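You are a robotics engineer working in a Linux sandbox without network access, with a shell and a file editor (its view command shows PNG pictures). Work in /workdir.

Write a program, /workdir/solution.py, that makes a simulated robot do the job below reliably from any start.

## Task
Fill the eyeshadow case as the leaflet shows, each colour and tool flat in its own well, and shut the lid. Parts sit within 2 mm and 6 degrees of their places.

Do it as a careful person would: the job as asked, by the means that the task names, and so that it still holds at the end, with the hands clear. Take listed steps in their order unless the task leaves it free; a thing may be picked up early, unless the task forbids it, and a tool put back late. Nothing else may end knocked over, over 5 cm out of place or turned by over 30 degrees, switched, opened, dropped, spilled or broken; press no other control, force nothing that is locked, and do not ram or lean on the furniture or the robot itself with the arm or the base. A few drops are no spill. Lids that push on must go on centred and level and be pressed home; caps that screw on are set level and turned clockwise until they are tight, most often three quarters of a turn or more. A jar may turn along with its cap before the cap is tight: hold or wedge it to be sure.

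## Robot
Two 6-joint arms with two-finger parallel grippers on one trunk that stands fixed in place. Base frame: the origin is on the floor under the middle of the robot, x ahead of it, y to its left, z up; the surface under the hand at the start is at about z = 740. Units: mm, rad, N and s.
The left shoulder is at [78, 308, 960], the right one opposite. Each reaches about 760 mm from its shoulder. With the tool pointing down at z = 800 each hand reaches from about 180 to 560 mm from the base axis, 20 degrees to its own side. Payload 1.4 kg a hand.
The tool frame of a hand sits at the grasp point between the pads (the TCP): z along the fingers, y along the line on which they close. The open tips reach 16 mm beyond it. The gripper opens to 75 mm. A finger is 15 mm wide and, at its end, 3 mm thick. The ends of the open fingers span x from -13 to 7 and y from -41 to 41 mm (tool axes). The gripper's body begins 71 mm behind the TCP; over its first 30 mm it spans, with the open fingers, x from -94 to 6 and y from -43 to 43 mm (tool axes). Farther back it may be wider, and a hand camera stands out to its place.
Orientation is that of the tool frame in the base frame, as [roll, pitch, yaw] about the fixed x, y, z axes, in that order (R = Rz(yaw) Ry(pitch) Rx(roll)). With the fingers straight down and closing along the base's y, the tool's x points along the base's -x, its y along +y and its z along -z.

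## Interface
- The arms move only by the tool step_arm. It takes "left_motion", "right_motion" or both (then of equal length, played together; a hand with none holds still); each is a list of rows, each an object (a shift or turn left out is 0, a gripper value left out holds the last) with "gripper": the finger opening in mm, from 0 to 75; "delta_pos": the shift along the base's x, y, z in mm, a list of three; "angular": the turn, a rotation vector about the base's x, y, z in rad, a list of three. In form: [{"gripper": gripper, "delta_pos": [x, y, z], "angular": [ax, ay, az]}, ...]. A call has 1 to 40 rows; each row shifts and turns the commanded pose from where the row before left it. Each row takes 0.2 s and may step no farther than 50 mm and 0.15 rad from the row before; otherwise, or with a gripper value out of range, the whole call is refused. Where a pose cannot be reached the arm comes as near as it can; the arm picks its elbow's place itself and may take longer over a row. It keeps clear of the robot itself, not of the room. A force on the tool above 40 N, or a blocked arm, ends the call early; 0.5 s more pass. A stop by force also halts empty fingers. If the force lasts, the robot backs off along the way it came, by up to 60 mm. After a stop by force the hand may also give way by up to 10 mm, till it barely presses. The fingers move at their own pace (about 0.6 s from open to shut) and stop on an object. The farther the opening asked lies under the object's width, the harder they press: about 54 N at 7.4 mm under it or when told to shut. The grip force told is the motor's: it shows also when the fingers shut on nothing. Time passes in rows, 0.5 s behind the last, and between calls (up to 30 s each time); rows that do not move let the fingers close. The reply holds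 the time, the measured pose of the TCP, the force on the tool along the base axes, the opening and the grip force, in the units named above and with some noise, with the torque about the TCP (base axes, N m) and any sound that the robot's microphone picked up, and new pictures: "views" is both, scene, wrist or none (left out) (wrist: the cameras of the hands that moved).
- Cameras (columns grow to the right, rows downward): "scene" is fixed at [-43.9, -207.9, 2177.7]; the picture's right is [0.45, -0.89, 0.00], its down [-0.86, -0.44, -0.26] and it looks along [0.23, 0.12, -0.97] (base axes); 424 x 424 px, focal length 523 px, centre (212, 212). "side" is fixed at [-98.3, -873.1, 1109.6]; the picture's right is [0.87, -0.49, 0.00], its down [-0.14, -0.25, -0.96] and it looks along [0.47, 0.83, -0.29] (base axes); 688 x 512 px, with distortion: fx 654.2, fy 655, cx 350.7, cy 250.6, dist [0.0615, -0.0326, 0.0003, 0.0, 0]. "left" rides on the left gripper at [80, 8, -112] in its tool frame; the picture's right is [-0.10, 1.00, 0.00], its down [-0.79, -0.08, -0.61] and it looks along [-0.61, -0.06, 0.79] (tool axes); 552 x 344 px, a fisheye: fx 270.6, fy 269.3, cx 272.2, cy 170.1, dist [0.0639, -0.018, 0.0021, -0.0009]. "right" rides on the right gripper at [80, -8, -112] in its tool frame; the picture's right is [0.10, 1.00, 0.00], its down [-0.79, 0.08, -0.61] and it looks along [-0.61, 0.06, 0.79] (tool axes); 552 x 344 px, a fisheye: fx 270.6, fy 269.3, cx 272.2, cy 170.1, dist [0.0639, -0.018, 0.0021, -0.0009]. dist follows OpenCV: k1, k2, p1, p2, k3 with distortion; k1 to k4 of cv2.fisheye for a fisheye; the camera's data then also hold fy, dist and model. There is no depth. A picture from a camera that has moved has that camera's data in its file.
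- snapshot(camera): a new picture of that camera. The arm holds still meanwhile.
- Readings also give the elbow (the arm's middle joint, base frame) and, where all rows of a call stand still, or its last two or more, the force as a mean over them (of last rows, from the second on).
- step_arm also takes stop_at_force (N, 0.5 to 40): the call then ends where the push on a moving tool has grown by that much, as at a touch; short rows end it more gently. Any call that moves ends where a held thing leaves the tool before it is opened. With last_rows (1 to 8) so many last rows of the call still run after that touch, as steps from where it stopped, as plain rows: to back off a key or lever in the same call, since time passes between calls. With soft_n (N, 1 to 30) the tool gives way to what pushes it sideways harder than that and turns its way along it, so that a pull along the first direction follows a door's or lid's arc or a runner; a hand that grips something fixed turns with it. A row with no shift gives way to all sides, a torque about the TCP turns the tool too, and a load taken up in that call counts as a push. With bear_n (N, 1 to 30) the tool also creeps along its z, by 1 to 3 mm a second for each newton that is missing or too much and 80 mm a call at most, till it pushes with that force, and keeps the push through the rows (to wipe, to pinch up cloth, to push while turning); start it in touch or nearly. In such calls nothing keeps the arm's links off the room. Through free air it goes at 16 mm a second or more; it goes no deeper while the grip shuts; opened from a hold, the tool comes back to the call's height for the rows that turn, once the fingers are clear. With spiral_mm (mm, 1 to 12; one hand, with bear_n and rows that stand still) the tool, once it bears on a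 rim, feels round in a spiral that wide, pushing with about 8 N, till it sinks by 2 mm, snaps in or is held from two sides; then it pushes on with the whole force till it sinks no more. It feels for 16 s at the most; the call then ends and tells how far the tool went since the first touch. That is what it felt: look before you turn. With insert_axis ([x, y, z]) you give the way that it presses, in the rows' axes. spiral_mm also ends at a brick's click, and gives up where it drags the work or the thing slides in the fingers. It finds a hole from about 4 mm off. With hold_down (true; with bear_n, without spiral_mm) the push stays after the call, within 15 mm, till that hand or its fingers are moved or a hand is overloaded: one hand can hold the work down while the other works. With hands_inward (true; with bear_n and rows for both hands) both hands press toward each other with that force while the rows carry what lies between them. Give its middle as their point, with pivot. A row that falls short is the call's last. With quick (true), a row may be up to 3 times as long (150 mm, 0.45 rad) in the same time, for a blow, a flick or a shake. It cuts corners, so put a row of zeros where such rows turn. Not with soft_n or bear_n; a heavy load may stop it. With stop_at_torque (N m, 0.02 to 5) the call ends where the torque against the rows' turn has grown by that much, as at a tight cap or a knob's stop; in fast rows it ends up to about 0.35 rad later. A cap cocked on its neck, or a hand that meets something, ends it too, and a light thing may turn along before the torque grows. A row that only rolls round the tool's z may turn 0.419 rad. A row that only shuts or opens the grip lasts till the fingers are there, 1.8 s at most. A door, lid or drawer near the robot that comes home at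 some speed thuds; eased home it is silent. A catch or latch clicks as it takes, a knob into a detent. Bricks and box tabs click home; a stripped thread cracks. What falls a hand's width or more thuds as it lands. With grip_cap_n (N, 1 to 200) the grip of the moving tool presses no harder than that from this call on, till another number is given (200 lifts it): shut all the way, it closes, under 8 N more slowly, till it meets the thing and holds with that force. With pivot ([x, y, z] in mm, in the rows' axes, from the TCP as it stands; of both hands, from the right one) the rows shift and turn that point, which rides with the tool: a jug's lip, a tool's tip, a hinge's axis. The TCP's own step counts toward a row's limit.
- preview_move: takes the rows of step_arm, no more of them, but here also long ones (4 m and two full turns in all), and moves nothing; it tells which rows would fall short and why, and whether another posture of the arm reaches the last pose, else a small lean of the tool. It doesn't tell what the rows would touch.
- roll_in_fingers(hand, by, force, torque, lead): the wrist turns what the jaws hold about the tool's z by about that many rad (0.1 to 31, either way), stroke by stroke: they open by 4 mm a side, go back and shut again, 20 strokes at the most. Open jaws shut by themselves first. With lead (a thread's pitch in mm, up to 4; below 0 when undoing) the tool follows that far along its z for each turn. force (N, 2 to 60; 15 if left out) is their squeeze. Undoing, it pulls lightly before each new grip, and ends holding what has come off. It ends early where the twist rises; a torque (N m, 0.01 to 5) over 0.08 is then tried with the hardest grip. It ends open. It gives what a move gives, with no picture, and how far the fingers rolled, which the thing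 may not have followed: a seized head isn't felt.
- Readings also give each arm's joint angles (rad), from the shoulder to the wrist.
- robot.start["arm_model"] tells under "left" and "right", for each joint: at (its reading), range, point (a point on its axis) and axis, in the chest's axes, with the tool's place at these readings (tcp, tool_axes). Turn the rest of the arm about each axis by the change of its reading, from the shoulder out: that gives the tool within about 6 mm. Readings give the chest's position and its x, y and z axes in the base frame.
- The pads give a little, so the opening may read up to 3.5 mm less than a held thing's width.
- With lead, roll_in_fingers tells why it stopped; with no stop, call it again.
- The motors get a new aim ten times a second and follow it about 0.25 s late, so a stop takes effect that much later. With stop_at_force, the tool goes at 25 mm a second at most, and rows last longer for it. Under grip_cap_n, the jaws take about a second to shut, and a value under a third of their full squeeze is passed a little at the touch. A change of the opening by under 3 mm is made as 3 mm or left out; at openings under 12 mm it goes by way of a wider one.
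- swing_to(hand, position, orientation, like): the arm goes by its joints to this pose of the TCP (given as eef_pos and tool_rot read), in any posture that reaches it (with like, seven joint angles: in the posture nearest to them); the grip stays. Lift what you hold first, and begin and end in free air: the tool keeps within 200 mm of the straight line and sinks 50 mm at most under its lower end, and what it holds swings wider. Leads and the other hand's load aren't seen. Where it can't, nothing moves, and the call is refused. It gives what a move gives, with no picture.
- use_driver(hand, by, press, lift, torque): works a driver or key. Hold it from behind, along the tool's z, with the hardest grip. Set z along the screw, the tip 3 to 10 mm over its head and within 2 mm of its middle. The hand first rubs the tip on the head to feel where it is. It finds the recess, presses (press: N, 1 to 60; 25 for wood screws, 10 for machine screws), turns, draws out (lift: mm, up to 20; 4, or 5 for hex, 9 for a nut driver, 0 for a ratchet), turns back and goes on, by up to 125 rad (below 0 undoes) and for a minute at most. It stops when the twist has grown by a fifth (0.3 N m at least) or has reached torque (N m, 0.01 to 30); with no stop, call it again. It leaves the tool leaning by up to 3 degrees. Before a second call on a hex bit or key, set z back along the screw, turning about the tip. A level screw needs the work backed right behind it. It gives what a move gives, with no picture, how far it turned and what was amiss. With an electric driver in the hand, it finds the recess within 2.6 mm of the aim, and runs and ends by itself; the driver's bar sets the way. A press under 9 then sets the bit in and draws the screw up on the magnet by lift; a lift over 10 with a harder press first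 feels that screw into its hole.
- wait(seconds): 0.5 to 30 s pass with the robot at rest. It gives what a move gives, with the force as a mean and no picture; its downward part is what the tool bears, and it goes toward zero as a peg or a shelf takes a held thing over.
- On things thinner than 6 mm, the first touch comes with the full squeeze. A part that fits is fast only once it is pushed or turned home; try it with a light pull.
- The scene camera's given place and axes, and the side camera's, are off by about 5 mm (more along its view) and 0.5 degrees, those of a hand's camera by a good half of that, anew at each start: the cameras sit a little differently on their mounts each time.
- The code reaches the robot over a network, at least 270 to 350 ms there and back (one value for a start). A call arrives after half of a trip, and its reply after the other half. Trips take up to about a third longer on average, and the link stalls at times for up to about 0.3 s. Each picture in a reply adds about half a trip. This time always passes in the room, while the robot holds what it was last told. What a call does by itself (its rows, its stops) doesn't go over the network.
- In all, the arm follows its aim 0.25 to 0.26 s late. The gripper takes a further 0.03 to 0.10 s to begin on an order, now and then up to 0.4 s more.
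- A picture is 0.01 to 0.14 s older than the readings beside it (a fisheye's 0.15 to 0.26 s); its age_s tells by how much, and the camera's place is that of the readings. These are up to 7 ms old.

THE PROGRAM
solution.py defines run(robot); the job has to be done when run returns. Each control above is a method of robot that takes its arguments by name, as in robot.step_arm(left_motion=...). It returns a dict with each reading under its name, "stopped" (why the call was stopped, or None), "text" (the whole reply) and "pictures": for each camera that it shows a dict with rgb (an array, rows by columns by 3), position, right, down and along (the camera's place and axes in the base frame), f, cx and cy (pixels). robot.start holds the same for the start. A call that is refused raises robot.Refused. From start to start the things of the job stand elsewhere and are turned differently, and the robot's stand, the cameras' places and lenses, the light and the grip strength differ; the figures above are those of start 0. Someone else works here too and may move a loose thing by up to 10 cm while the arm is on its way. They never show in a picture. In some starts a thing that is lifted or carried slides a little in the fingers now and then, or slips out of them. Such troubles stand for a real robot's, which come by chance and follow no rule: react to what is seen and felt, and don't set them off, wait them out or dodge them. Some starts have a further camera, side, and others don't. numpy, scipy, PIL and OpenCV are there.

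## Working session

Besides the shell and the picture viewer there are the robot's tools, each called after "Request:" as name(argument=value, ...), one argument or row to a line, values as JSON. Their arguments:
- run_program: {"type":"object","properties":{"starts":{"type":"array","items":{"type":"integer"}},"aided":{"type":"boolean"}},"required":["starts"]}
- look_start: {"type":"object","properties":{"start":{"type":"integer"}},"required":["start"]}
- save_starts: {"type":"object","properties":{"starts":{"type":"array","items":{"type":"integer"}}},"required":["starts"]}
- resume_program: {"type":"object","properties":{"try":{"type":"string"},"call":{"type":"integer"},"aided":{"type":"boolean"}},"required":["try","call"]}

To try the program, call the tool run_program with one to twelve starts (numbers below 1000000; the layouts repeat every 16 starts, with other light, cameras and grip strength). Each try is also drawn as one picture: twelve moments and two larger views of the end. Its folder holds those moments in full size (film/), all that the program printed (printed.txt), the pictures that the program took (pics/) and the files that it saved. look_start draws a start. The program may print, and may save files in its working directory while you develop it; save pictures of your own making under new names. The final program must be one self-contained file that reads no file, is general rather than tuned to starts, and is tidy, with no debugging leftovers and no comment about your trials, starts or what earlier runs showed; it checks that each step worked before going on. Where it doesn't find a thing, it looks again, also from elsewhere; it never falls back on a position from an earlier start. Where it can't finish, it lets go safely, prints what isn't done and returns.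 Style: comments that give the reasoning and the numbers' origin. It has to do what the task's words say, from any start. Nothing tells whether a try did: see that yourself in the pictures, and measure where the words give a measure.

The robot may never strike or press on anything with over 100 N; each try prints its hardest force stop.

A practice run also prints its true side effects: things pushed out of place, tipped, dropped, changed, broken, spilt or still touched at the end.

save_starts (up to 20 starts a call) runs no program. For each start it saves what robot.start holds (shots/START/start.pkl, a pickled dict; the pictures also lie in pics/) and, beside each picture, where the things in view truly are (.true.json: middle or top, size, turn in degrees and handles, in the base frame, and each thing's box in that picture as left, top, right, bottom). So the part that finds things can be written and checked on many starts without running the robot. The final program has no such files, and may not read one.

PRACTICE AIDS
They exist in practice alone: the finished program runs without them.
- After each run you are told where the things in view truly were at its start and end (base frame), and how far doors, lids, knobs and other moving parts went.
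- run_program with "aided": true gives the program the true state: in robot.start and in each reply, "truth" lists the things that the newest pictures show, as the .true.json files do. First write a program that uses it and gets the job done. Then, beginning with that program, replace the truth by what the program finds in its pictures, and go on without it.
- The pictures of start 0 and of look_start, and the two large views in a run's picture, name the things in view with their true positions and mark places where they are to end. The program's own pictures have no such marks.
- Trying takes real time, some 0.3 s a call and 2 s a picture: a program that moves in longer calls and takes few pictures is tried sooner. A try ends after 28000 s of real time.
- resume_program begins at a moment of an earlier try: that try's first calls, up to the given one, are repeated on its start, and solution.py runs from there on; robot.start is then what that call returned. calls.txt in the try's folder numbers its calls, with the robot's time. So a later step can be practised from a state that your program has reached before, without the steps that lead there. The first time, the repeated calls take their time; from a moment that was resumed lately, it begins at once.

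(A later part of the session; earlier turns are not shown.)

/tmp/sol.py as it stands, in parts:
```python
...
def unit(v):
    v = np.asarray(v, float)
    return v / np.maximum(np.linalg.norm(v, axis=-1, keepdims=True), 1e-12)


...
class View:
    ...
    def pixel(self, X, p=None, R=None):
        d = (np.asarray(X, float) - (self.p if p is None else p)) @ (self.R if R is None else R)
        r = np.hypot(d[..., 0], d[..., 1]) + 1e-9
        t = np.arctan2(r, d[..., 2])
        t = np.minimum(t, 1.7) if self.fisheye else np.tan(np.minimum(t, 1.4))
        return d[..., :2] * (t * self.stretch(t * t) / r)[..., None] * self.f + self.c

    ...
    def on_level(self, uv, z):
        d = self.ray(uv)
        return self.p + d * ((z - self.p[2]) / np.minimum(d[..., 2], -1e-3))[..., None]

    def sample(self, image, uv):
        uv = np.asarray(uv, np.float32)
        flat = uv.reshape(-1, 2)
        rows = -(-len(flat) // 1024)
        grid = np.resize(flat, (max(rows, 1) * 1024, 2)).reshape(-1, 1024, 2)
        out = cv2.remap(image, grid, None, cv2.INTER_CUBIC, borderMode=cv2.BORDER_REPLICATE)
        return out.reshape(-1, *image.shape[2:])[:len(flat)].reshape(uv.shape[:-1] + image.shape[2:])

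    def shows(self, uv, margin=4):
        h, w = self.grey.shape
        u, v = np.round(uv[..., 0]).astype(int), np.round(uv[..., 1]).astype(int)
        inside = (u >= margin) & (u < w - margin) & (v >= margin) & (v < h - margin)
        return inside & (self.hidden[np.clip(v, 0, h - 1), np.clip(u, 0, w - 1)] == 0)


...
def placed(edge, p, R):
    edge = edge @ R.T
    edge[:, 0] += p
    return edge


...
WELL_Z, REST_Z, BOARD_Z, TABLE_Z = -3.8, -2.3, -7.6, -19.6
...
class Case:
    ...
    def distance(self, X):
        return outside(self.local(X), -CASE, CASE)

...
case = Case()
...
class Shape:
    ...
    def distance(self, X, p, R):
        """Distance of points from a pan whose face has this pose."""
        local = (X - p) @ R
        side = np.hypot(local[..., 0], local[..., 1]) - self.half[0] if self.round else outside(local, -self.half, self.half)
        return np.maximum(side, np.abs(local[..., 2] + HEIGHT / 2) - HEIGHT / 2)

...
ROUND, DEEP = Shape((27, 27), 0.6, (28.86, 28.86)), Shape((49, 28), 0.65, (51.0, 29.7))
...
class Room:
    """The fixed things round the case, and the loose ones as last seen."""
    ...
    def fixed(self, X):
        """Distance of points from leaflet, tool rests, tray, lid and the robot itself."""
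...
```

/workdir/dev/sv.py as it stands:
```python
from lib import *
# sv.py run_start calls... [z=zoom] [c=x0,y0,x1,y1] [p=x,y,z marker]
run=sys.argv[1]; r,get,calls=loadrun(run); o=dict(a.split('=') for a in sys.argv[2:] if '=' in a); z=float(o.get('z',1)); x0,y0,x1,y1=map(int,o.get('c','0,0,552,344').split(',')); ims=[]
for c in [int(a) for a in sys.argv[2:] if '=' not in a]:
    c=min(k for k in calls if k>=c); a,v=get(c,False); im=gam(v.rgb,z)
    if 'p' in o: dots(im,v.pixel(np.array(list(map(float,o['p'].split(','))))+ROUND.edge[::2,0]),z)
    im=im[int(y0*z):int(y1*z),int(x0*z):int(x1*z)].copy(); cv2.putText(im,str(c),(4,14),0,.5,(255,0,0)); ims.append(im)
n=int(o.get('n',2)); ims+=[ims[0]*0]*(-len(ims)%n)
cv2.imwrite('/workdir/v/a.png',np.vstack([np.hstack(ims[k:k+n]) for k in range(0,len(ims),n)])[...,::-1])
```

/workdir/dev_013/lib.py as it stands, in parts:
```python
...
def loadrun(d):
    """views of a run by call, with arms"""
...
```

View /workdir/v/a.png

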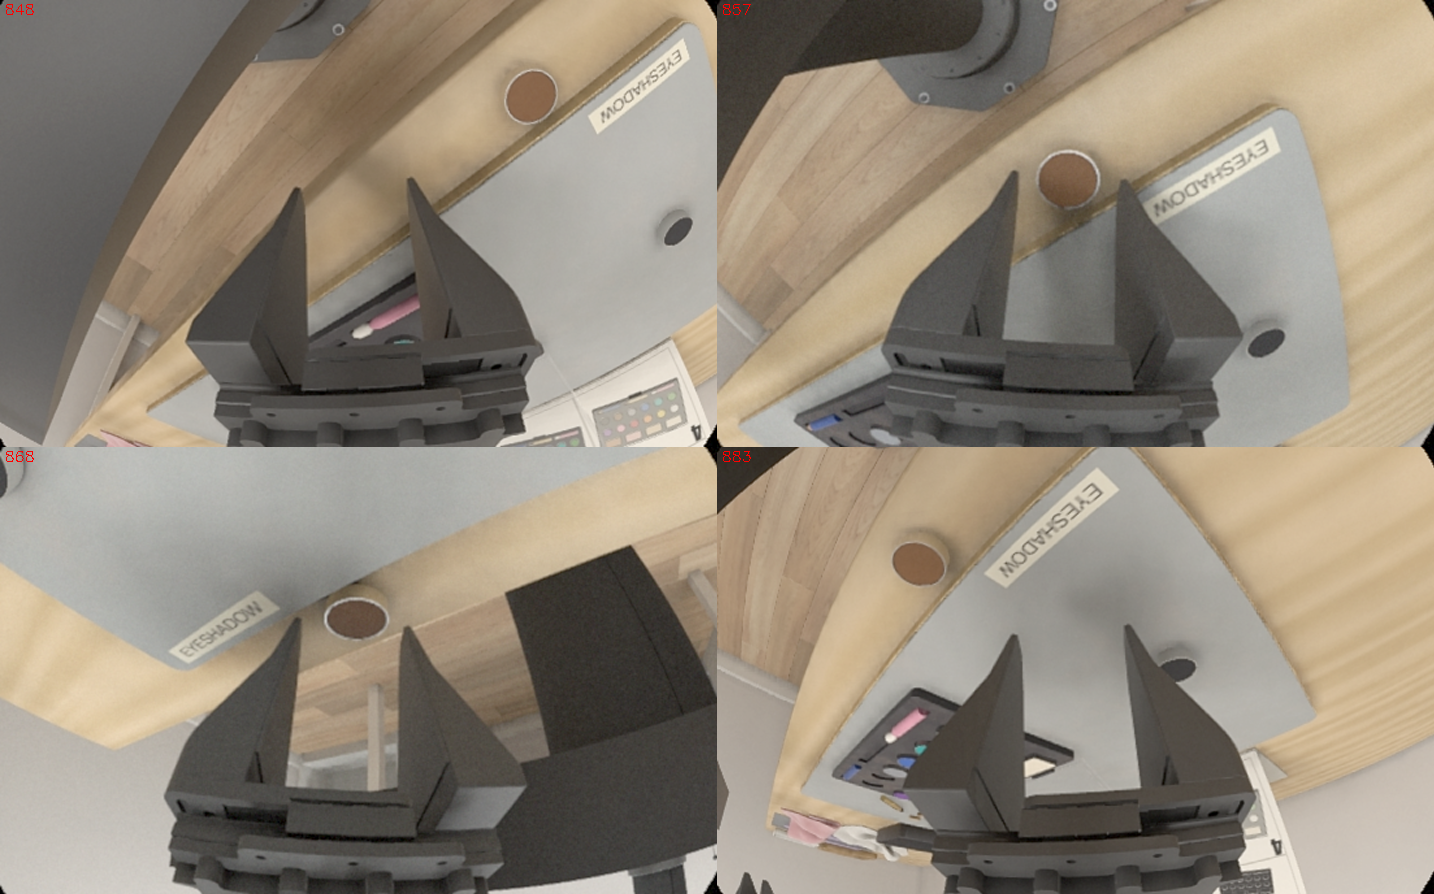

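```bash
cd /workdir; awk '/DONE black/{f=1} f' runs/016_start23/log.txt | cut -c1-150 | grep -v trim | head -50; echo; awk '/DONE pencil/{f=1} /found pearl/{if(f&&++n>1)exit} f' runs/016_start37/log.txt | grep -v -E 'trim|settle' | grep -E -o '^[0-9]+ [0-9]+ [a-z]+|\(pearl[^)]*\)|found.*' | tr '\n' ' ' | cut -c1-2500
```

```text
775 2013 DONE black
778 2026 sits? purple 1 rise 0.16 off 0.88 [ 0.78 -0.4   0.01] [-0.05  0.34] -0.36 1.00
778 2026 sits? black 1 rise 0.35 off 0.89 [ 0.8  -0.38  0.07] [-0.23  0.72] -0.46 1.00
778 2026 sits? bronze 1 rise 0.46 off 1.14 [ 0.52 -1.01  0.27] [ 0.41 -0.31] 0.91 1.00
781 2033 sits? pencil 1 rise 0.24 off 1.75 [-0.33 -1.72  0.11] [-0.   -0.19] 0.26 1.00
783 2038 sits? pencil 2 rise 0.95 off 1.35 [-0.22  0.27  0.26] [-0.   -0.32] 0.41 1.00
783 2038 sits? pink 1 rise 0.39 off 1.40 [-1.18 -0.75  0.16] [-0.48 -0.68] 0.81 1.00
783 2038 sits? brown 1 rise 0.69 off 0.81 [-0.16 -0.79  0.23] [1.45 0.26] -0.48 1.00
785 2044 sits? rose 1 rise 0.57 off 1.26 [ 0.18 -1.25  0.37] [ 0.12 -0.6 ] 0.82 1.00
785 2044 sits? red 1 rise 0.18 off 1.77 [ 0.61 -1.66  0.05] [0.35 0.13] -0.24 1.00
787 2050 sits? red 2 rise 0.15 off 1.66 [ 0.74 -2.79 -0.08] [ 0.47 -0.22] -0.34 1.00
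789 2056 sits? grey 1 rise 0.13 off 1.17 [ 0.18 -1.15  0.15] [ 0.02 -0.29] 0.93 1.00
789 2056 sits? brush 1 rise 1.95 off 1.62 [ 0.84 -1.38  0.93] [ 0.02 -1.54] 0.05 1.00
791 2062 sits? brush 2 rise 2.28 off 1.35 [-1.01 -0.75  3.12] [ 0.15 -6.24] 0.32 1.00
793 2068 sits? brush 3 rise 1.78 off 1.70 [ 0.19 -2.71  0.95] [ 0.03 -1.59] -0.55 0.86
793 2068 sits? orange 1 rise 0.44 off 1.67 [ 0.14 -1.67  0.26] [-0.5  -0.78] 0.94 1.00
793 2068 sits? blue 1 rise 0.47 off 1.36 [ 0.27 -1.33  0.15] [0.99 0.13] -0.33 1.00
795 2074 sits? champagne 1 rise 0.56 off 1.16 [ 0.1  -1.15  0.29] [ 0.45 -0.4 ] 0.76 0.93
795 2074 sits? yellow 1 rise 0.43 off 1.16 [ 0.77 -0.86  0.25] [ 0.77 -0.49] 0.93 1.00
795 2074 sits? teal 1 rise 0.39 off 0.91 [ 0.86 -0.27  0.07] [-0.61  0.55] -0.45 1.00
797 2079 sits? applicator 1 rise 1.81 off 0.75 [-0.03 -0.75  0.9 ] [ 0.01 -1.43] 0.57 1.00
799 2084 sits? applicator 2 rise 1.55 off 0.49 [-1.58  0.55  2.32] [ 0.03 -2.13] -0.02 1.00
802 2091 sits? pearl 1 rise 1.17 off 0.91 [-0.46 -0.78  0.65] [-0.3  -1.19] 0.80 0.93
802 2091 sits? white 1 rise 2.22 off 2.33 [-1.21 -2.    1.01] [4.29 1.99] 0.77 0.90
804 2096 sits? white 2 rise 1.28 off 1.56 [-1.24 -1.03  0.25] [ 0.43 -1.12] 0.64 0.79
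805 2101 CAP
805 2101 END cpu 193.94

135 398 note (pearl -86 -298 1 0 2.0) 135 398 found 135 398 plan 137 402 gone 137 402 note 139 407 note 141 412 note 143 418 note (pearl -71 -43 12 29 5.0) 145 427 note 147 432 note 149 437 note 151 442 note 153 448 note 156 455 note (pearl 272 -243 -1 27 4.0) 158 459 note 160 465 note 162 471 note (pearl 238 -154 6 10 3.6) (pearl 265 -243 -2 29 4.2) 164 480 note 166 487 note (pearl 265 -172 2 35 4.0) 168 491 note 170 495 note (pearl 268 -239 -2 28 3.7) 172 502 note (pearl 282 -276 8 91 4.4) 174 506 note 176 511 note 179 520 note 181 527 note 183 534 note (pearl 277 -241 -4 31 4.0) 185 541 note 187 547 note 189 554 note 191 561 note 193 566 note 195 573 note 197 578 note (pearl 252 -148 2 62 3.3) 199 587 note 202 595 note (pearl 267 -164 -1 94 3.3) 204 603 note 206 609 note 208 613 note 210 618 note 212 625 note 214 630 note (pearl 266 -121 -4 13 3.8) 216 638 note 218 644 note 220 650 note 223 657 note (pearl 266 -163 -1 100 3.9) 225 663 note 227 668 note 229 675 note (pearl 266 -236 -1 32 4.5) 231 684 note 233 688 note 237 698 note 239 703 note 242 715 note (pearl 259 -167 -1 31 4.8) 244 721 note 246 725 note 249 736 note 252 748 note (pearl -87 -295 1 0 1.6) 255 755 note (pearl -86 -296 2 0 2.0) 
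```

```bash
cd /workdir; cat v/a.txt; awk '/DONE teal/{f=1} f' runs/016_start35/log.txt | grep -v -E 'trim|settle' | grep -E -o '^[0-9]+ [0-9]+ [a-z]+|\(blue[^)]*\)|found.*' | tr '\n' ' ' | cut -c1-1500; echo; grep station runs/016_start35/log.txt; grep -o -E '^[0-9]+ .*\(blue[^)]*\)' runs/016_start35/log.txt | sed -E 's/^([0-9]+) .*(\(blue[^)]*\))/\1 \2/' | tr '\n' ' ' | cut -c1-900
```

```text
016_start42 1450
014_start10 1951
717 1773 note 719 1779 note 721 1784 note 723 1789 note 725 1794 note 727 1800 note 729 1807 note 731 1812 note 733 1817 note 735 1823 note 739 1833 note 742 1841 note 744 1846 note 747 1856 note 749 1862 note 753 1874 note 755 1880 note 758 1889 note 760 1896 note 762 1902 note 764 1907 note 766 1915 note 766 1915 tight 768 1922 note 768 1922 tight 771 1929 note 773 1934 note 775 1940 note 777 1946 note 779 1951 note 781 1956 note 783 1961 note 785 1967 note 788 1976 note 790 1984 note 792 1990 note 794 1995 note 796 2003 note 798 2010 note 800 2016 note 803 2023 note 805 2029 note 807 2034 note 809 2041 note 811 2046 note 814 2058 note 816 2065 note 819 2077 note (blue 41 358 -6 89 3.4) 821 2082 note (blue 38 355 -6 23 3.8) 823 2086 note 825 2091 note 827 2097 note 

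3 6 station [350.  -64.  759.6] 0.00 ([262.  -8.   0.] 0.11) 0.92
819 (blue 41 358 -6 89 3.4) 821 (blue 38 355 -6 23 3.8) 
```

```bash
cd /workdir; python3 dev/sv.py 016_start37 135 137 139 141 z=1.3; cp v/a.png v/b.png; python3 dev/sv.py 016_start35 717 719 819 821 z=1.3
```

```text
(no output)
```

View /workdir/v/b.png

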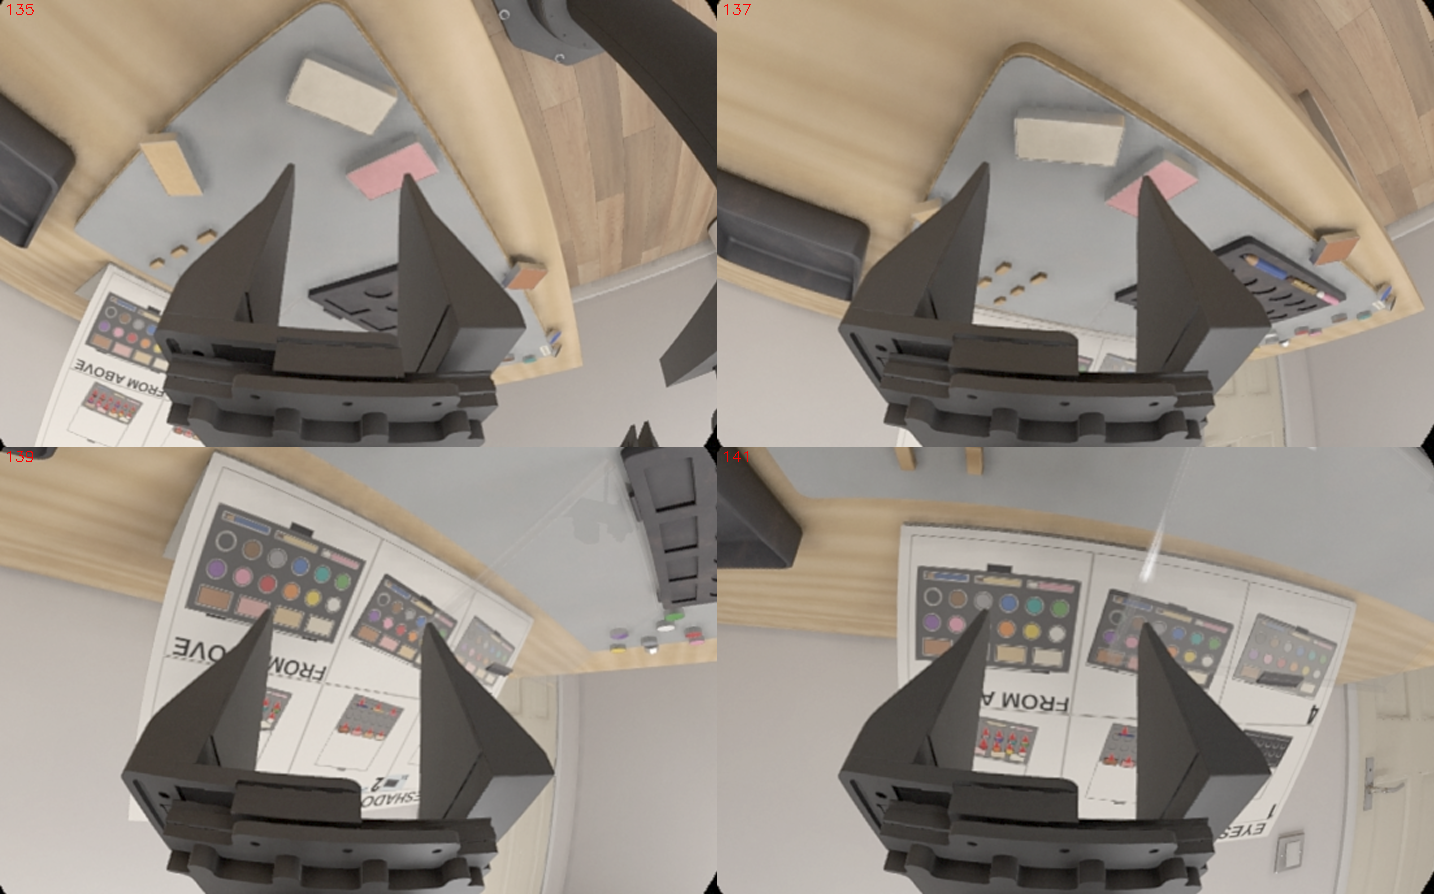

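View /workdir/v/a.png

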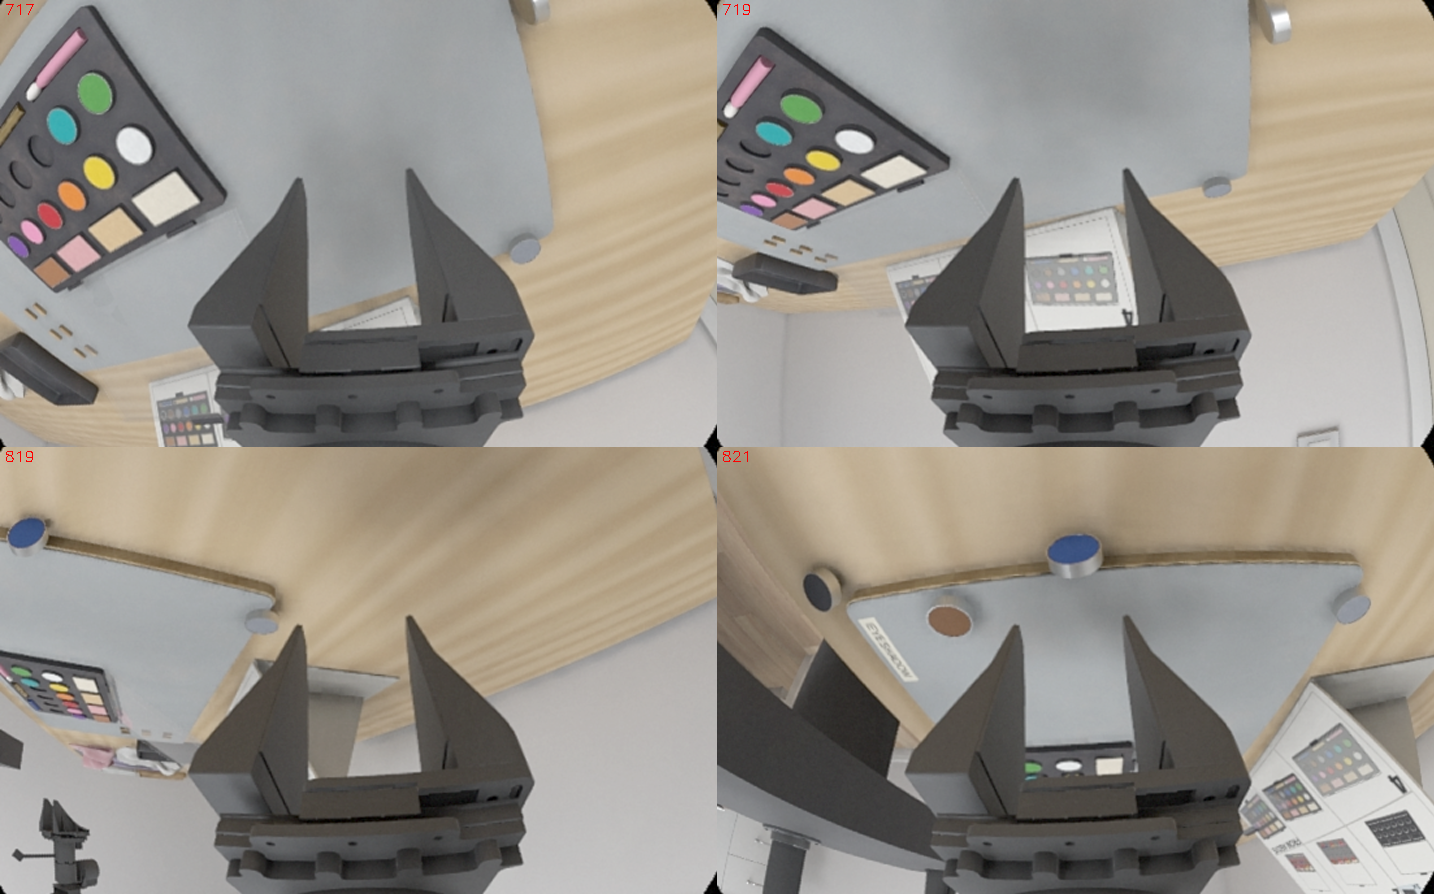

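```bash
cd /workdir; sleep 120; cat v/a.txt; ls -la dev/a.pkl
```

```text
016_start42 1450
014_start10 1951
016_start32 3190
-rw-r--r-- 1 agent agent 1214619 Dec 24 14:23 dev/a.pkl
```

```bash
cd /workdir/dev; cat > t_ring.py <<'E'
from lib import *
D=pickle.load(open('a.pkl','rb')); runs={}
for d in D:
    if d['run'] not in runs: runs={d['run']:loadrun(d['run'])}; last=None
    r,get,calls=runs[d['run']]
    if last!=d['call']: a,v=get(d['call'],d['call']<50); last=d['call']
    sh=ROUND if d['round'] else DEEP; e=placed(sh.edge,d['p'],d['R'])
    far=(unit(v.p-e[:,0])*e[:,2]).sum(1)<0.12
    uv=v.pixel((e[:,0]+3.5*e[:,2])[far]); ok=v.shows(uv,2)
    d['ring']=np.median(v.sample(v.rgb,uv[ok]),axis=0) if ok.sum()>4 else np.full(3,np.nan)
    d['oncase']=float(case.distance(d['p'])); d['ray']=v.on_level(v.pixel(d['p']),TABLE_Z+20)
    room=Room(r['leaflet'],[np.array([-400,300,200.]),np.array([-400,-300,200.])]); d['fixed']=float(room.fixed(d['ray']))
pickle.dump(D,open('a2.pkl','wb'))
E
time python3 t_ring.py; cat > t_ring2.py <<'E'
import pickle,numpy as np,collections
np.set_printoptions(suppress=True,precision=2,linewidth=200)
D=pickle.load(open('a2.pkl','rb'))
def dif(a,b):
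    sh=np.log(a.sum()/b.sum()); hue=np.log((a/np.exp(sh)+.2)/(b+.2)); return np.linalg.norm(hue)/.05, sh
G=collections.defaultdict(list)
for d in D:
    c,r=d['colour']/d['board'],d['ring']/d['board']
    if np.isnan(r).any(): continue
    h,s=dif(c,r); where='case' if d['oncase']<-10 else 'leaf' if d['fixed']<-8 else 'board' if abs(r[0]-r[2])<.15 else 'wood'
    lab=d['lab'].lstrip('S')
    if lab!='junk' and lab not in('white','grey','metal','black','pearl','champagne','brown'): lab='col' if d['name']==lab else 'colwrong'
    G[(lab,where,d['name'] if lab=='junk' else '')].append([d['doubt'],h,s,d['rim']/d['board'].mean(),c.mean(),r.mean(),c[2]/c[0]])
for k in sorted(G):
    a=np.array(G[k])
    if len(a)>=4: print(k,len(a),*[n+str(np.percentile(a[:,i],[5,50,95])) for i,n in enumerate(['d','h','s','rim','c','r','b/r']) if n not in ('r',)])
E
python3 t_ring2.py
```

```text
('black', 'board', '') 32 d[1.44 2.47 4.95] h[0.33 0.66 0.85] s[-1.38 -1.31 -0.16] rim[0.15 0.65 0.7 ] c[0.25 0.27 0.62] b/r[0.98 1.04 1.06]
('brown', 'wood', '') 66 d[1.73 2.32 3.49] h[4.09 6.45 8.19] s[-0.84 -0.75 -0.47] rim[0.28 0.38 0.46] c[0.39 0.43 0.52] b/r[0.36 0.39 0.49]
('champagne', 'board', '') 10 d[1.66 2.   4.12] h[4.97 5.54 6.4 ] s[0.03 0.2  0.46] rim[-0.03  0.01  0.03] c[0.78 1.07 1.23] b/r[0.56 0.58 0.61]
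('champagne', 'case', '') 102 d[1.7  2.58 3.24] h[3.33 4.47 4.94] s[0.67 1.08 1.2 ] rim[-0.16 -0.12 -0.06] c[0.92 1.15 1.25] b/r[0.57 0.59 0.61]
('champagne', 'wood', '') 57 d[1.54 2.34 4.  ] h[0.39 1.97 4.51] s[-0.25  0.15  0.3 ] rim[-0.04 -0.01  0.05] c[0.75 1.02 1.14] b/r[0.56 0.6  0.94]
('col', 'board', '') 550 d[1.17 1.89 3.37] h[ 4.64 11.01 20.05] s[-0.56 -0.37  0.32] rim[-0.04  0.22  0.33] c[0.51 0.65 1.19] b/r[0.24 0.83 4.95]
('col', 'case', '') 227 d[1.51 2.29 3.56] h[ 2.57  7.21 15.41] s[0.36 0.81 1.24] rim[-0.16 -0.03  0.17] c[0.51 0.83 1.21] b/r[0.17 0.67 1.41]
('col', 'wood', '') 138 d[1.63 2.46 5.14] h[ 3.07  6.54 18.95] s[-0.59 -0.33  0.21] rim[-0.03  0.14  0.3 ] c[0.48 0.66 1.23] b/r[0.12 0.39 1.42]
('colwrong', 'board', '') 16 d[3.95 5.46 7.22] h[0.46 1.74 4.29] s[-0.58 -0.28  0.02] rim[0.11 0.19 0.48] c[0.51 0.64 1.01] b/r[0.64 0.97 0.99]
('colwrong', 'case', '') 4 d[3.91 4.39 4.94] h[0.73 1.82 3.29] s[-0.76  0.72  0.95] rim[-0.21 -0.18  0.44] c[0.46 1.03 1.04] b/r[0.75 0.75 0.94]
('colwrong', 'wood', '') 18 d[4.09 6.33 7.54] h[1.26 2.2  6.75] s[-0.74 -0.54  0.11] rim[-0.01  0.35  0.46] c[0.46 0.58 0.81] b/r[0.65 0.72 1.  ]
('grey', 'board', '') 162 d[2.22 3.28 4.52] h[0.6  0.87 1.02] s[-0.32 -0.13  0.1 ] rim[-0.01  0.01  0.19] c[0.64 0.87 0.93] b/r[0.99 1.08 1.09]
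('junk', 'board', 'black') 16 d[3.14 4.7  7.31] h[0.18 0.57 1.05] s[-0.92 -0.29  0.07] rim[0.08 0.35 0.46] c[0.17 0.35 0.56] b/r[0.77 0.97 1.03]
('junk', 'board', 'blue') 10 d[7.02 7.34 7.9 ] h[5.49 6.29 7.84] s[-0.13  0.31  0.39] rim[-0.03 -0.02 -0.01] c[0.53 0.54 0.57] b/r[2.32 2.39 2.45]
('junk', 'board', 'champagne') 57 d[2.37 5.07 6.44] h[0.55 3.53 6.79] s[-0.19  0.17  1.44] rim[-0.08  0.    0.22] c[0.64 0.95 1.1 ] b/r[0.49 0.63 0.69]
('junk', 'board', 'grey') 9 d[4.44 4.98 5.52] h[0.12 0.34 1.54] s[-0.38 -0.31  0.06] rim[-0.04  0.17  0.2 ] c[0.45 0.65 0.69] b/r[0.98 0.99 1.02]
('junk', 'board', 'metal') 95 d[1.74 4.37 7.5 ] h[0.09 0.49 1.13] s[-0.24 -0.04  0.44] rim[-0.05  0.    0.15] c[0.57 0.9  1.08] b/r[0.78 0.91 1.02]
('junk', 'board', 'pearl') 140 d[2.93 4.4  5.99] h[0.03 0.13 1.55] s[0.   0.11 0.65] rim[-0.08 -0.03  0.06] c[1.19 1.33 1.7 ] b/r[0.89 0.94 1.  ]
('junk', 'board', 'purple') 4 d[1.52 2.09 2.6 ] h[ 9.21  9.56 10.25] s[-0.26 -0.12  0.17] rim[0.02 0.14 0.51] c[0.58 0.63 0.73] b/r[1.39 1.41 1.43]
('junk', 'board', 'rose') 24 d[4.1 4.6 5.3] h[2.81 4.65 5.3 ] s[0.17 0.3  1.  ] rim[-0.19 -0.14 -0.09] c[0.96 1.06 1.17] b/r[0.73 0.74 0.77]
('junk', 'board', 'white') 77 d[1.28 1.77 4.76] h[0.05 0.25 0.47] s[0.02 0.43 0.57] rim[-0.13 -0.06  0.01] c[1.19 1.47 1.63] b/r[0.94 0.98 0.99]
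('junk', 'case', 'black') 16 d[2.9  4.02 5.16] h[0.08 0.25 1.21] s[-1.11 -0.56 -0.23] rim[0.08 0.18 0.53] c[0.21 0.32 0.41] b/r[0.96 0.99 1.03]
('junk', 'case', 'bronze') 12 d[2.42 4.04 4.91] h[3.9  6.64 8.4 ] s[-0.11  0.32  0.73] rim[-0.05 -0.04  0.18] c[0.43 0.72 0.74] b/r[0.35 0.46 0.47]
('junk', 'case', 'brown') 7 d[6.11 6.95 7.11] h[1.18 2.35 5.4 ] s[0.73 0.86 0.93] rim[-0.1  -0.08 -0.07] c[0.67 0.71 0.77] b/r[0.46 0.52 0.54]
('junk', 'case', 'champagne') 19 d[2.35 3.37 4.73] h[1.58 2.75 4.4 ] s[0.36 0.73 1.25] rim[-0.15 -0.12 -0.02] c[0.67 1.1  1.15] b/r[0.56 0.59 0.61]
('junk', 'case', 'grey') 206 d[2.14 3.78 4.75] h[0.05 0.18 0.58] s[-0.16 -0.07  0.02] rim[-0.1  -0.06 -0.01] c[0.42 0.48 0.56] b/r[0.98 1.02 1.05]
('junk', 'case', 'metal') 21 d[2.62 3.91 5.33] h[0.06 0.22 0.68] s[-0.09  0.18  1.02] rim[-0.12 -0.05 -0.03] c[0.45 0.51 0.88] b/r[0.94 1.   1.04]
('junk', 'case', 'pearl') 10 d[2.01 3.04 3.62] h[0.3  1.13 1.63] s[1.05 1.37 1.66] rim[-0.2  -0.15 -0.04] c[0.98 1.29 1.43] b/r[0.83 0.85 0.86]
('junk', 'case', 'purple') 6 d[1.24 1.54 3.52] h[5.69 7.11 7.88] s[0.56 0.63 0.89] rim[0.01 0.09 0.27] c[0.42 0.52 0.66] b/r[1.38 1.41 1.44]
('junk', 'case', 'rose') 30 d[1.97 2.72 4.37] h[1.26 2.84 3.67] s[0.56 1.16 1.39] rim[-0.16 -0.14 -0.04] c[0.75 1.14 1.26] b/r[0.67 0.7  0.74]
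('junk', 'leaf', 'black') 18 d[3.4  5.38 6.7 ] h[0.18 1.79 5.07] s[-1.44 -0.44 -0.14] rim[0.1  0.23 0.57] c[0.22 0.27 0.48] b/r[0.8  0.86 1.04]
('junk', 'leaf', 'champagne') 81 d[3.13 4.94 6.18] h[0.17 1.82 3.85] s[0.02 0.14 0.35] rim[-0.03  0.    0.07] c[0.69 0.98 1.08] b/r[0.62 0.69 0.71]
('junk', 'leaf', 'grey') 7 d[5.15 6.13 6.84] h[0.86 2.73 4.38] s[-0.39 -0.19 -0.01] rim[0.09 0.17 0.23] c[0.55 0.62 0.72] b/r[0.96 0.98 1.02]
('junk', 'leaf', 'metal') 102 d[4.13 5.24 7.4 ] h[0.12 1.55 4.06] s[-0.45 -0.16  0.33] rim[-0.04  0.15  0.36] c[0.49 0.65 1.11] b/r[0.78 0.97 0.99]
('junk', 'leaf', 'pearl') 63 d[3.31 4.96 6.13] h[0.04 0.34 2.71] s[0.04 0.32 0.69] rim[-0.27 -0.04  0.  ] c[0.8  1.42 1.72] b/r[0.8  0.96 1.03]
('junk', 'leaf', 'rose') 4 d[3.39 3.53 4.85] h[2.09 2.35 2.39] s[0.31 0.58 0.66] rim[-0.15 -0.07 -0.05] c[0.96 1.   1.06] b/r[0.72 0.73 0.75]
('junk', 'leaf', 'white') 5 d[3.45 4.17 4.96] h[0.22 1.05 1.28] s[-0.13 -0.12  0.44] rim[-0.21  0.22  0.27] c[0.99 1.33 1.55] b/r[0.99 1.02 1.03]
('junk', 'wood', 'black') 7 d[3.92 5.17 7.24] h[1.57 4.01 5.77] s[-1.16 -0.51 -0.18] rim[0.14 0.33 0.4 ] c[0.21 0.39 0.5 ] b/r[0.67 0.98 1.  ]
('junk', 'wood', 'brown') 15 d[1.39 2.47 7.81] h[1.48 4.25 5.96] s[-0.7  -0.47  0.28] rim[-0.01  0.4   0.61] c[0.4  0.46 0.75] b/r[0.37 0.44 0.53]
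('junk', 'wood', 'champagne') 322 d[3.35 4.77 6.18] h[0.1  0.61 2.62] s[-0.26 -0.01  0.23] rim[-0.04  0.04  0.15] c[0.55 0.88 1.12] b/r[0.61 0.64 0.68]
('junk', 'wood', 'grey') 4 d[4.79 5.1  5.38] h[3.43 4.12 5.  ] s[-0.42 -0.35 -0.15] rim[0.13 0.14 0.17] c[0.54 0.56 0.62] b/r[0.98 0.99 1.  ]
('junk', 'wood', 'metal') 48 d[3.56 5.33 7.94] h[0.12 1.55 4.46] s[-0.31 -0.12  0.27] rim[-0.02  0.07  0.21] c[0.57 0.87 1.12] b/r[0.65 0.84 1.  ]
('junk', 'wood', 'pearl') 18 d[2.74 4.72 5.62] h[0.14 1.94 3.22] s[0.09 0.4  0.66] rim[-0.11 -0.02  0.06] c[0.77 1.1  1.48] b/r[0.77 0.83 0.95]
('junk', 'wood', 'yellow') 5 d[2.38 2.87 2.91] h[13.99 14.16 14.45] s[0.24 0.26 0.31] rim[0.   0.02 0.03] c[1.05 1.07 1.07] b/r[0.18 0.19 0.19]
('metal', 'wood', '') 28 d[2.04 3.39 5.36] h[3.5  4.57 5.28] s[-0.32  0.05  0.52] rim[-0.07  0.03  0.24] c[0.7  0.91 1.38] b/r[0.92 0.95 1.  ]
('pearl', 'case', '') 119 d[1.8  2.23 2.97] h[0.33 1.14 1.61] s[1.18 1.35 1.48] rim[-0.21 -0.17 -0.08] c[1.08 1.4  1.54] b/r[0.83 0.85 0.86]
('pearl', 'wood', '') 44 d[1.36 1.76 2.82] h[2.56 3.36 3.53] s[0.29 0.4  0.56] rim[-0.06 -0.04 -0.02] c[1.21 1.28 1.44] b/r[0.84 0.84 0.86]
('white', 'board', '') 18 d[1.07 1.74 2.3 ] h[0.09 0.17 0.3 ] s[0.4  0.47 0.77] rim[-0.08 -0.05 -0.01] c[1.23 1.48 1.56] b/r[0.98 0.99 1.  ]
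('white', 'case', '') 107 d[1.24 1.93 2.72] h[0.25 0.51 0.77] s[0.82 1.17 1.44] rim[-0.15 -0.1  -0.03] c[0.82 1.05 1.64] b/r[0.9  0.95 1.  ]
('white', 'wood', '') 15 d[1.28 1.92 4.9 ] h[2.61 4.08 4.64] s[0.36 0.49 0.66] rim[-0.08 -0.04 -0.01] c[0.79 1.25 1.5 ] b/r[0.84 0.97 0.98]
real	0m14.847s
user	0m10.795s
sys	0m0.421s
```

```bash
cd /workdir; for n in applicator brush pencil; do echo $n; grep -h -A1 "sits? $n [23]" runs/01[456]*/log.txt | grep -v -E '^--|trim' | cut -d' ' -f3- | cut -c1-100 | paste -sd' ' | sed -E 's/sits\? [a-z]+ /\n/g' | cut -c1-95; done; grep -h -B3 'NOT SEATED' runs/01[456]*/log.txt | grep 'sits?' | cut -c1-120
```

```text
applicator

2 rise 2.47 off 5.21 [ 0.45 -4.12  1.66] [-0.    3.12] 0.28 0.88 NOT SEATED applicator 
2 rise 0.88 off 0.77 [-0.16 -1.06  1.05] [ 0.02 -1.56] 0.26 1.00 DONE applicator 
2 rise 1.10 off 0.56 [-0.5  -0.11  1.28] [ 0.02 -2.02] 0.38 1.00 DONE applicator 
2 rise 0.66 off 5.09 [ 0.33 -5.34  1.38] [ 0.03 -2.01] 0.45 1.00 NOT SEATED applicator 
2 rise 1.07 off 0.74 [-0.19  0.52  1.08] [ 0.02 -1.62] 0.21 1.00 DONE applicator 
2 rise 0.76 off 0.30 [-0.5  -0.03  1.41] [ 0.03 -2.17] 0.19 1.00 DONE applicator 
2 rise 1.55 off 0.49 [-1.58  0.55  2.32] [ 0.03 -2.13] -0.02 1.00 
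2 rise 0.93 off 0.20 [-0.57 -0.23  1.47] [ 0.02 -2.3 ] 0.19 1.00 DONE applicator 
2 rise 0.48 off 0.60 [0.16 0.12 0.99] [ 0.02 -1.52] 0.28 1.00 DONE applicator 
2 rise 1.59 off 0.50 [-1.29 -0.72  2.29] [ 0.07 -3.41] 0.13 1.00 DONE applicator
brush

2 rise 0.93 off 0.67 [ 0.05 -0.21  1.12] [ 0.02 -1.64] 0.22 0.98 DONE brush 
2 rise 2.28 off 1.35 [-1.01 -0.75  3.12] [ 0.15 -6.24] 0.32 1.00 
3 rise 1.78 off 1.70 [ 0.19 -2.71  0.95] [ 0.03 -1.59] -0.55 0.86 
2 rise 0.82 off 2.88 [ 0.98 -3.55  2.83] [ 0.11 -4.14] -0.04 0.98 
3 rise 0.26 off 3.45 [ 1.87 -4.06  0.31] [-0.01  0.49] 0.27 1.00 NOT SEATED brush 
2 rise 1.81 off 0.80 [0.57 0.38 1.13] [ 0.01 -1.75] 0.10 0.98 DONE brush 
2 rise 1.35 off 0.80 [ 0.75 -0.01  1.39] [ 0.03 -2.19] 0.10 1.00 DONE brush 
2 rise 2.37 off 0.80 [ 0.86 -0.08  1.53] [ 0.03 -2.37] 0.10 0.95 
3 rise 2.33 off 0.64 [ 1.   -0.34  0.74] [ 0.   -0.94] 0.12 0.95 NOT SEATED brush 
2 rise 1.43 off 0.87 [ 0.99 -0.45  0.74] [ 0.   -0.97] 0.16 0.98 DONE brush
pencil

2 rise 0.65 off 1.29 [-0.46 -1.41  0.66] [ 0.   -1.04] 0.23 1.00 DONE pencil 
2 rise 0.95 off 1.35 [-0.22  0.27  0.26] [-0.   -0.32] 0.41 1.00 
2 rise 0.84 off 1.43 [ 0.19 -1.48  0.57] [ 0.01 -0.83] 0.33 1.00 DONE pencil 
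2 rise 2.06 off 1.15 [-0.2  -1.39  0.84] [ 0.   -1.44] 0.40 1.00 
3 rise 0.99 off 1.06 [-0.17 -0.74  0.39] [ 0.  -0.6] 0.39 1.00 DONE pencil 
2 rise 0.88 off 1.10 [-1.08 -1.25  1.84] [ 0.03 -2.38] 0.20 1.00 DONE pencil 
2 rise 0.72 off 0.90 [-0.4  -1.01  0.68] [ 0.   -1.09] 0.25 1.00 DONE pencil
78 208 sits? applicator no outline
80 213 sits? applicator 2 rise 2.47 off 5.21 [ 0.45 -4.12  1.66] [-0.    3.12] 0.28 0.88
164 417 sits? red 1 rise 3.88 off 0.86 [ 0.8  -0.31  1.77] [-7.13 -4.12] -0.27 1.00
166 422 sits? red 2 rise 3.80 off 0.82 [ 0.72 -0.4   1.7 ] [-6.98 -3.24] 0.80 1.00
226 567 sits? champagne 1 rise 3.88 off 1.22 [1.2  0.22 1.86] [-7.76 -0.29] 0.97 0.98
229 573 sits? champagne 2 rise 4.70 off 1.46 [0.98 0.75 2.26] [-11.32  -0.03] 0.36 0.77
156 420 sits? grey 2 rise 2.52 off 0.28 [ 0.94 -0.39  1.39] [ 3.06 -4.32] 0.90 0.96
158 425 sits? grey 3 rise 2.54 off 0.52 [ 0.77 -0.1   1.33] [ 3.58 -4.52] 0.93 1.00
185 494 sits? grey 1 rise 4.12 off 0.60 [ 0.41 -0.44  1.94] [ 8.75 -0.11] 0.92 1.00
75 200 sits? applicator 1 rise 0.95 off 4.10 [ 0.26 -4.09  0.41] [ 0.01 -0.75] 0.60 1.00
78 206 sits? applicator 2 rise 0.66 off 5.09 [ 0.33 -5.34  1.38] [ 0.03 -2.01] 0.45 1.00
137 345 sits? rose 1 rise 5.00 off 2.18 [ 0.02 -2.18  2.58] [2.21 4.58] 1.03 0.86
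180 451 sits? red 1 rise 3.28 off 1.18 [ 1.06 -0.51  1.53] [-6.96  0.  ] -0.25 1.00
182 456 sits? red 2 rise 3.74 off 0.96 [ 0.89 -0.32  1.71] [-8.37  0.08] -0.37 1.00
223 559 sits? green 1 rise 5.57 off 0.92 [0.45 0.81 2.59] [  4.45 -11.03] 1.10 1.00
668 1742 sits? grey 1 rise 7.97 off 3.50 [1.22 3.28 3.31] [  1.34 -16.91] 0.30 0.81
688 1633 sits? purple no outline
691 1638 sits? purple 1 rise 8.00 off 4.18 [-3.66  2.02  3.31] [14.44 -8.93] 0.79 1.00
106 318 sits? brush 2 rise 0.82 off 2.88 [ 0.98 -3.55  2.83] [ 0.11 -4.14] -0.04 0.98
108 323 sits? brush 3 rise 0.26 off 3.45 [ 1.87 -4.06  0.31] [-0.01  0.49] 0.27 1.00
679 1678 sits? teal 1 rise 3.62 off 0.51 [ 0.4  -0.32  1.63] [ 6.39 -4.29] -0.30 1.00
682 1684 sits? teal 2 rise 3.93 off 0.32 [ 0.19 -0.18  1.77] [ 7.07 -4.5 ] -0.26 1.00
247 642 sits? brush 2 rise 2.37 off 0.80 [ 0.86 -0.08  1.53] [ 0.03 -2.37] 0.10 0.95
249 647 sits? brush 3 rise 2.33 off 0.64 [ 1.   -0.34  0.74] [ 0.   -0.94] 0.12 0.95
```

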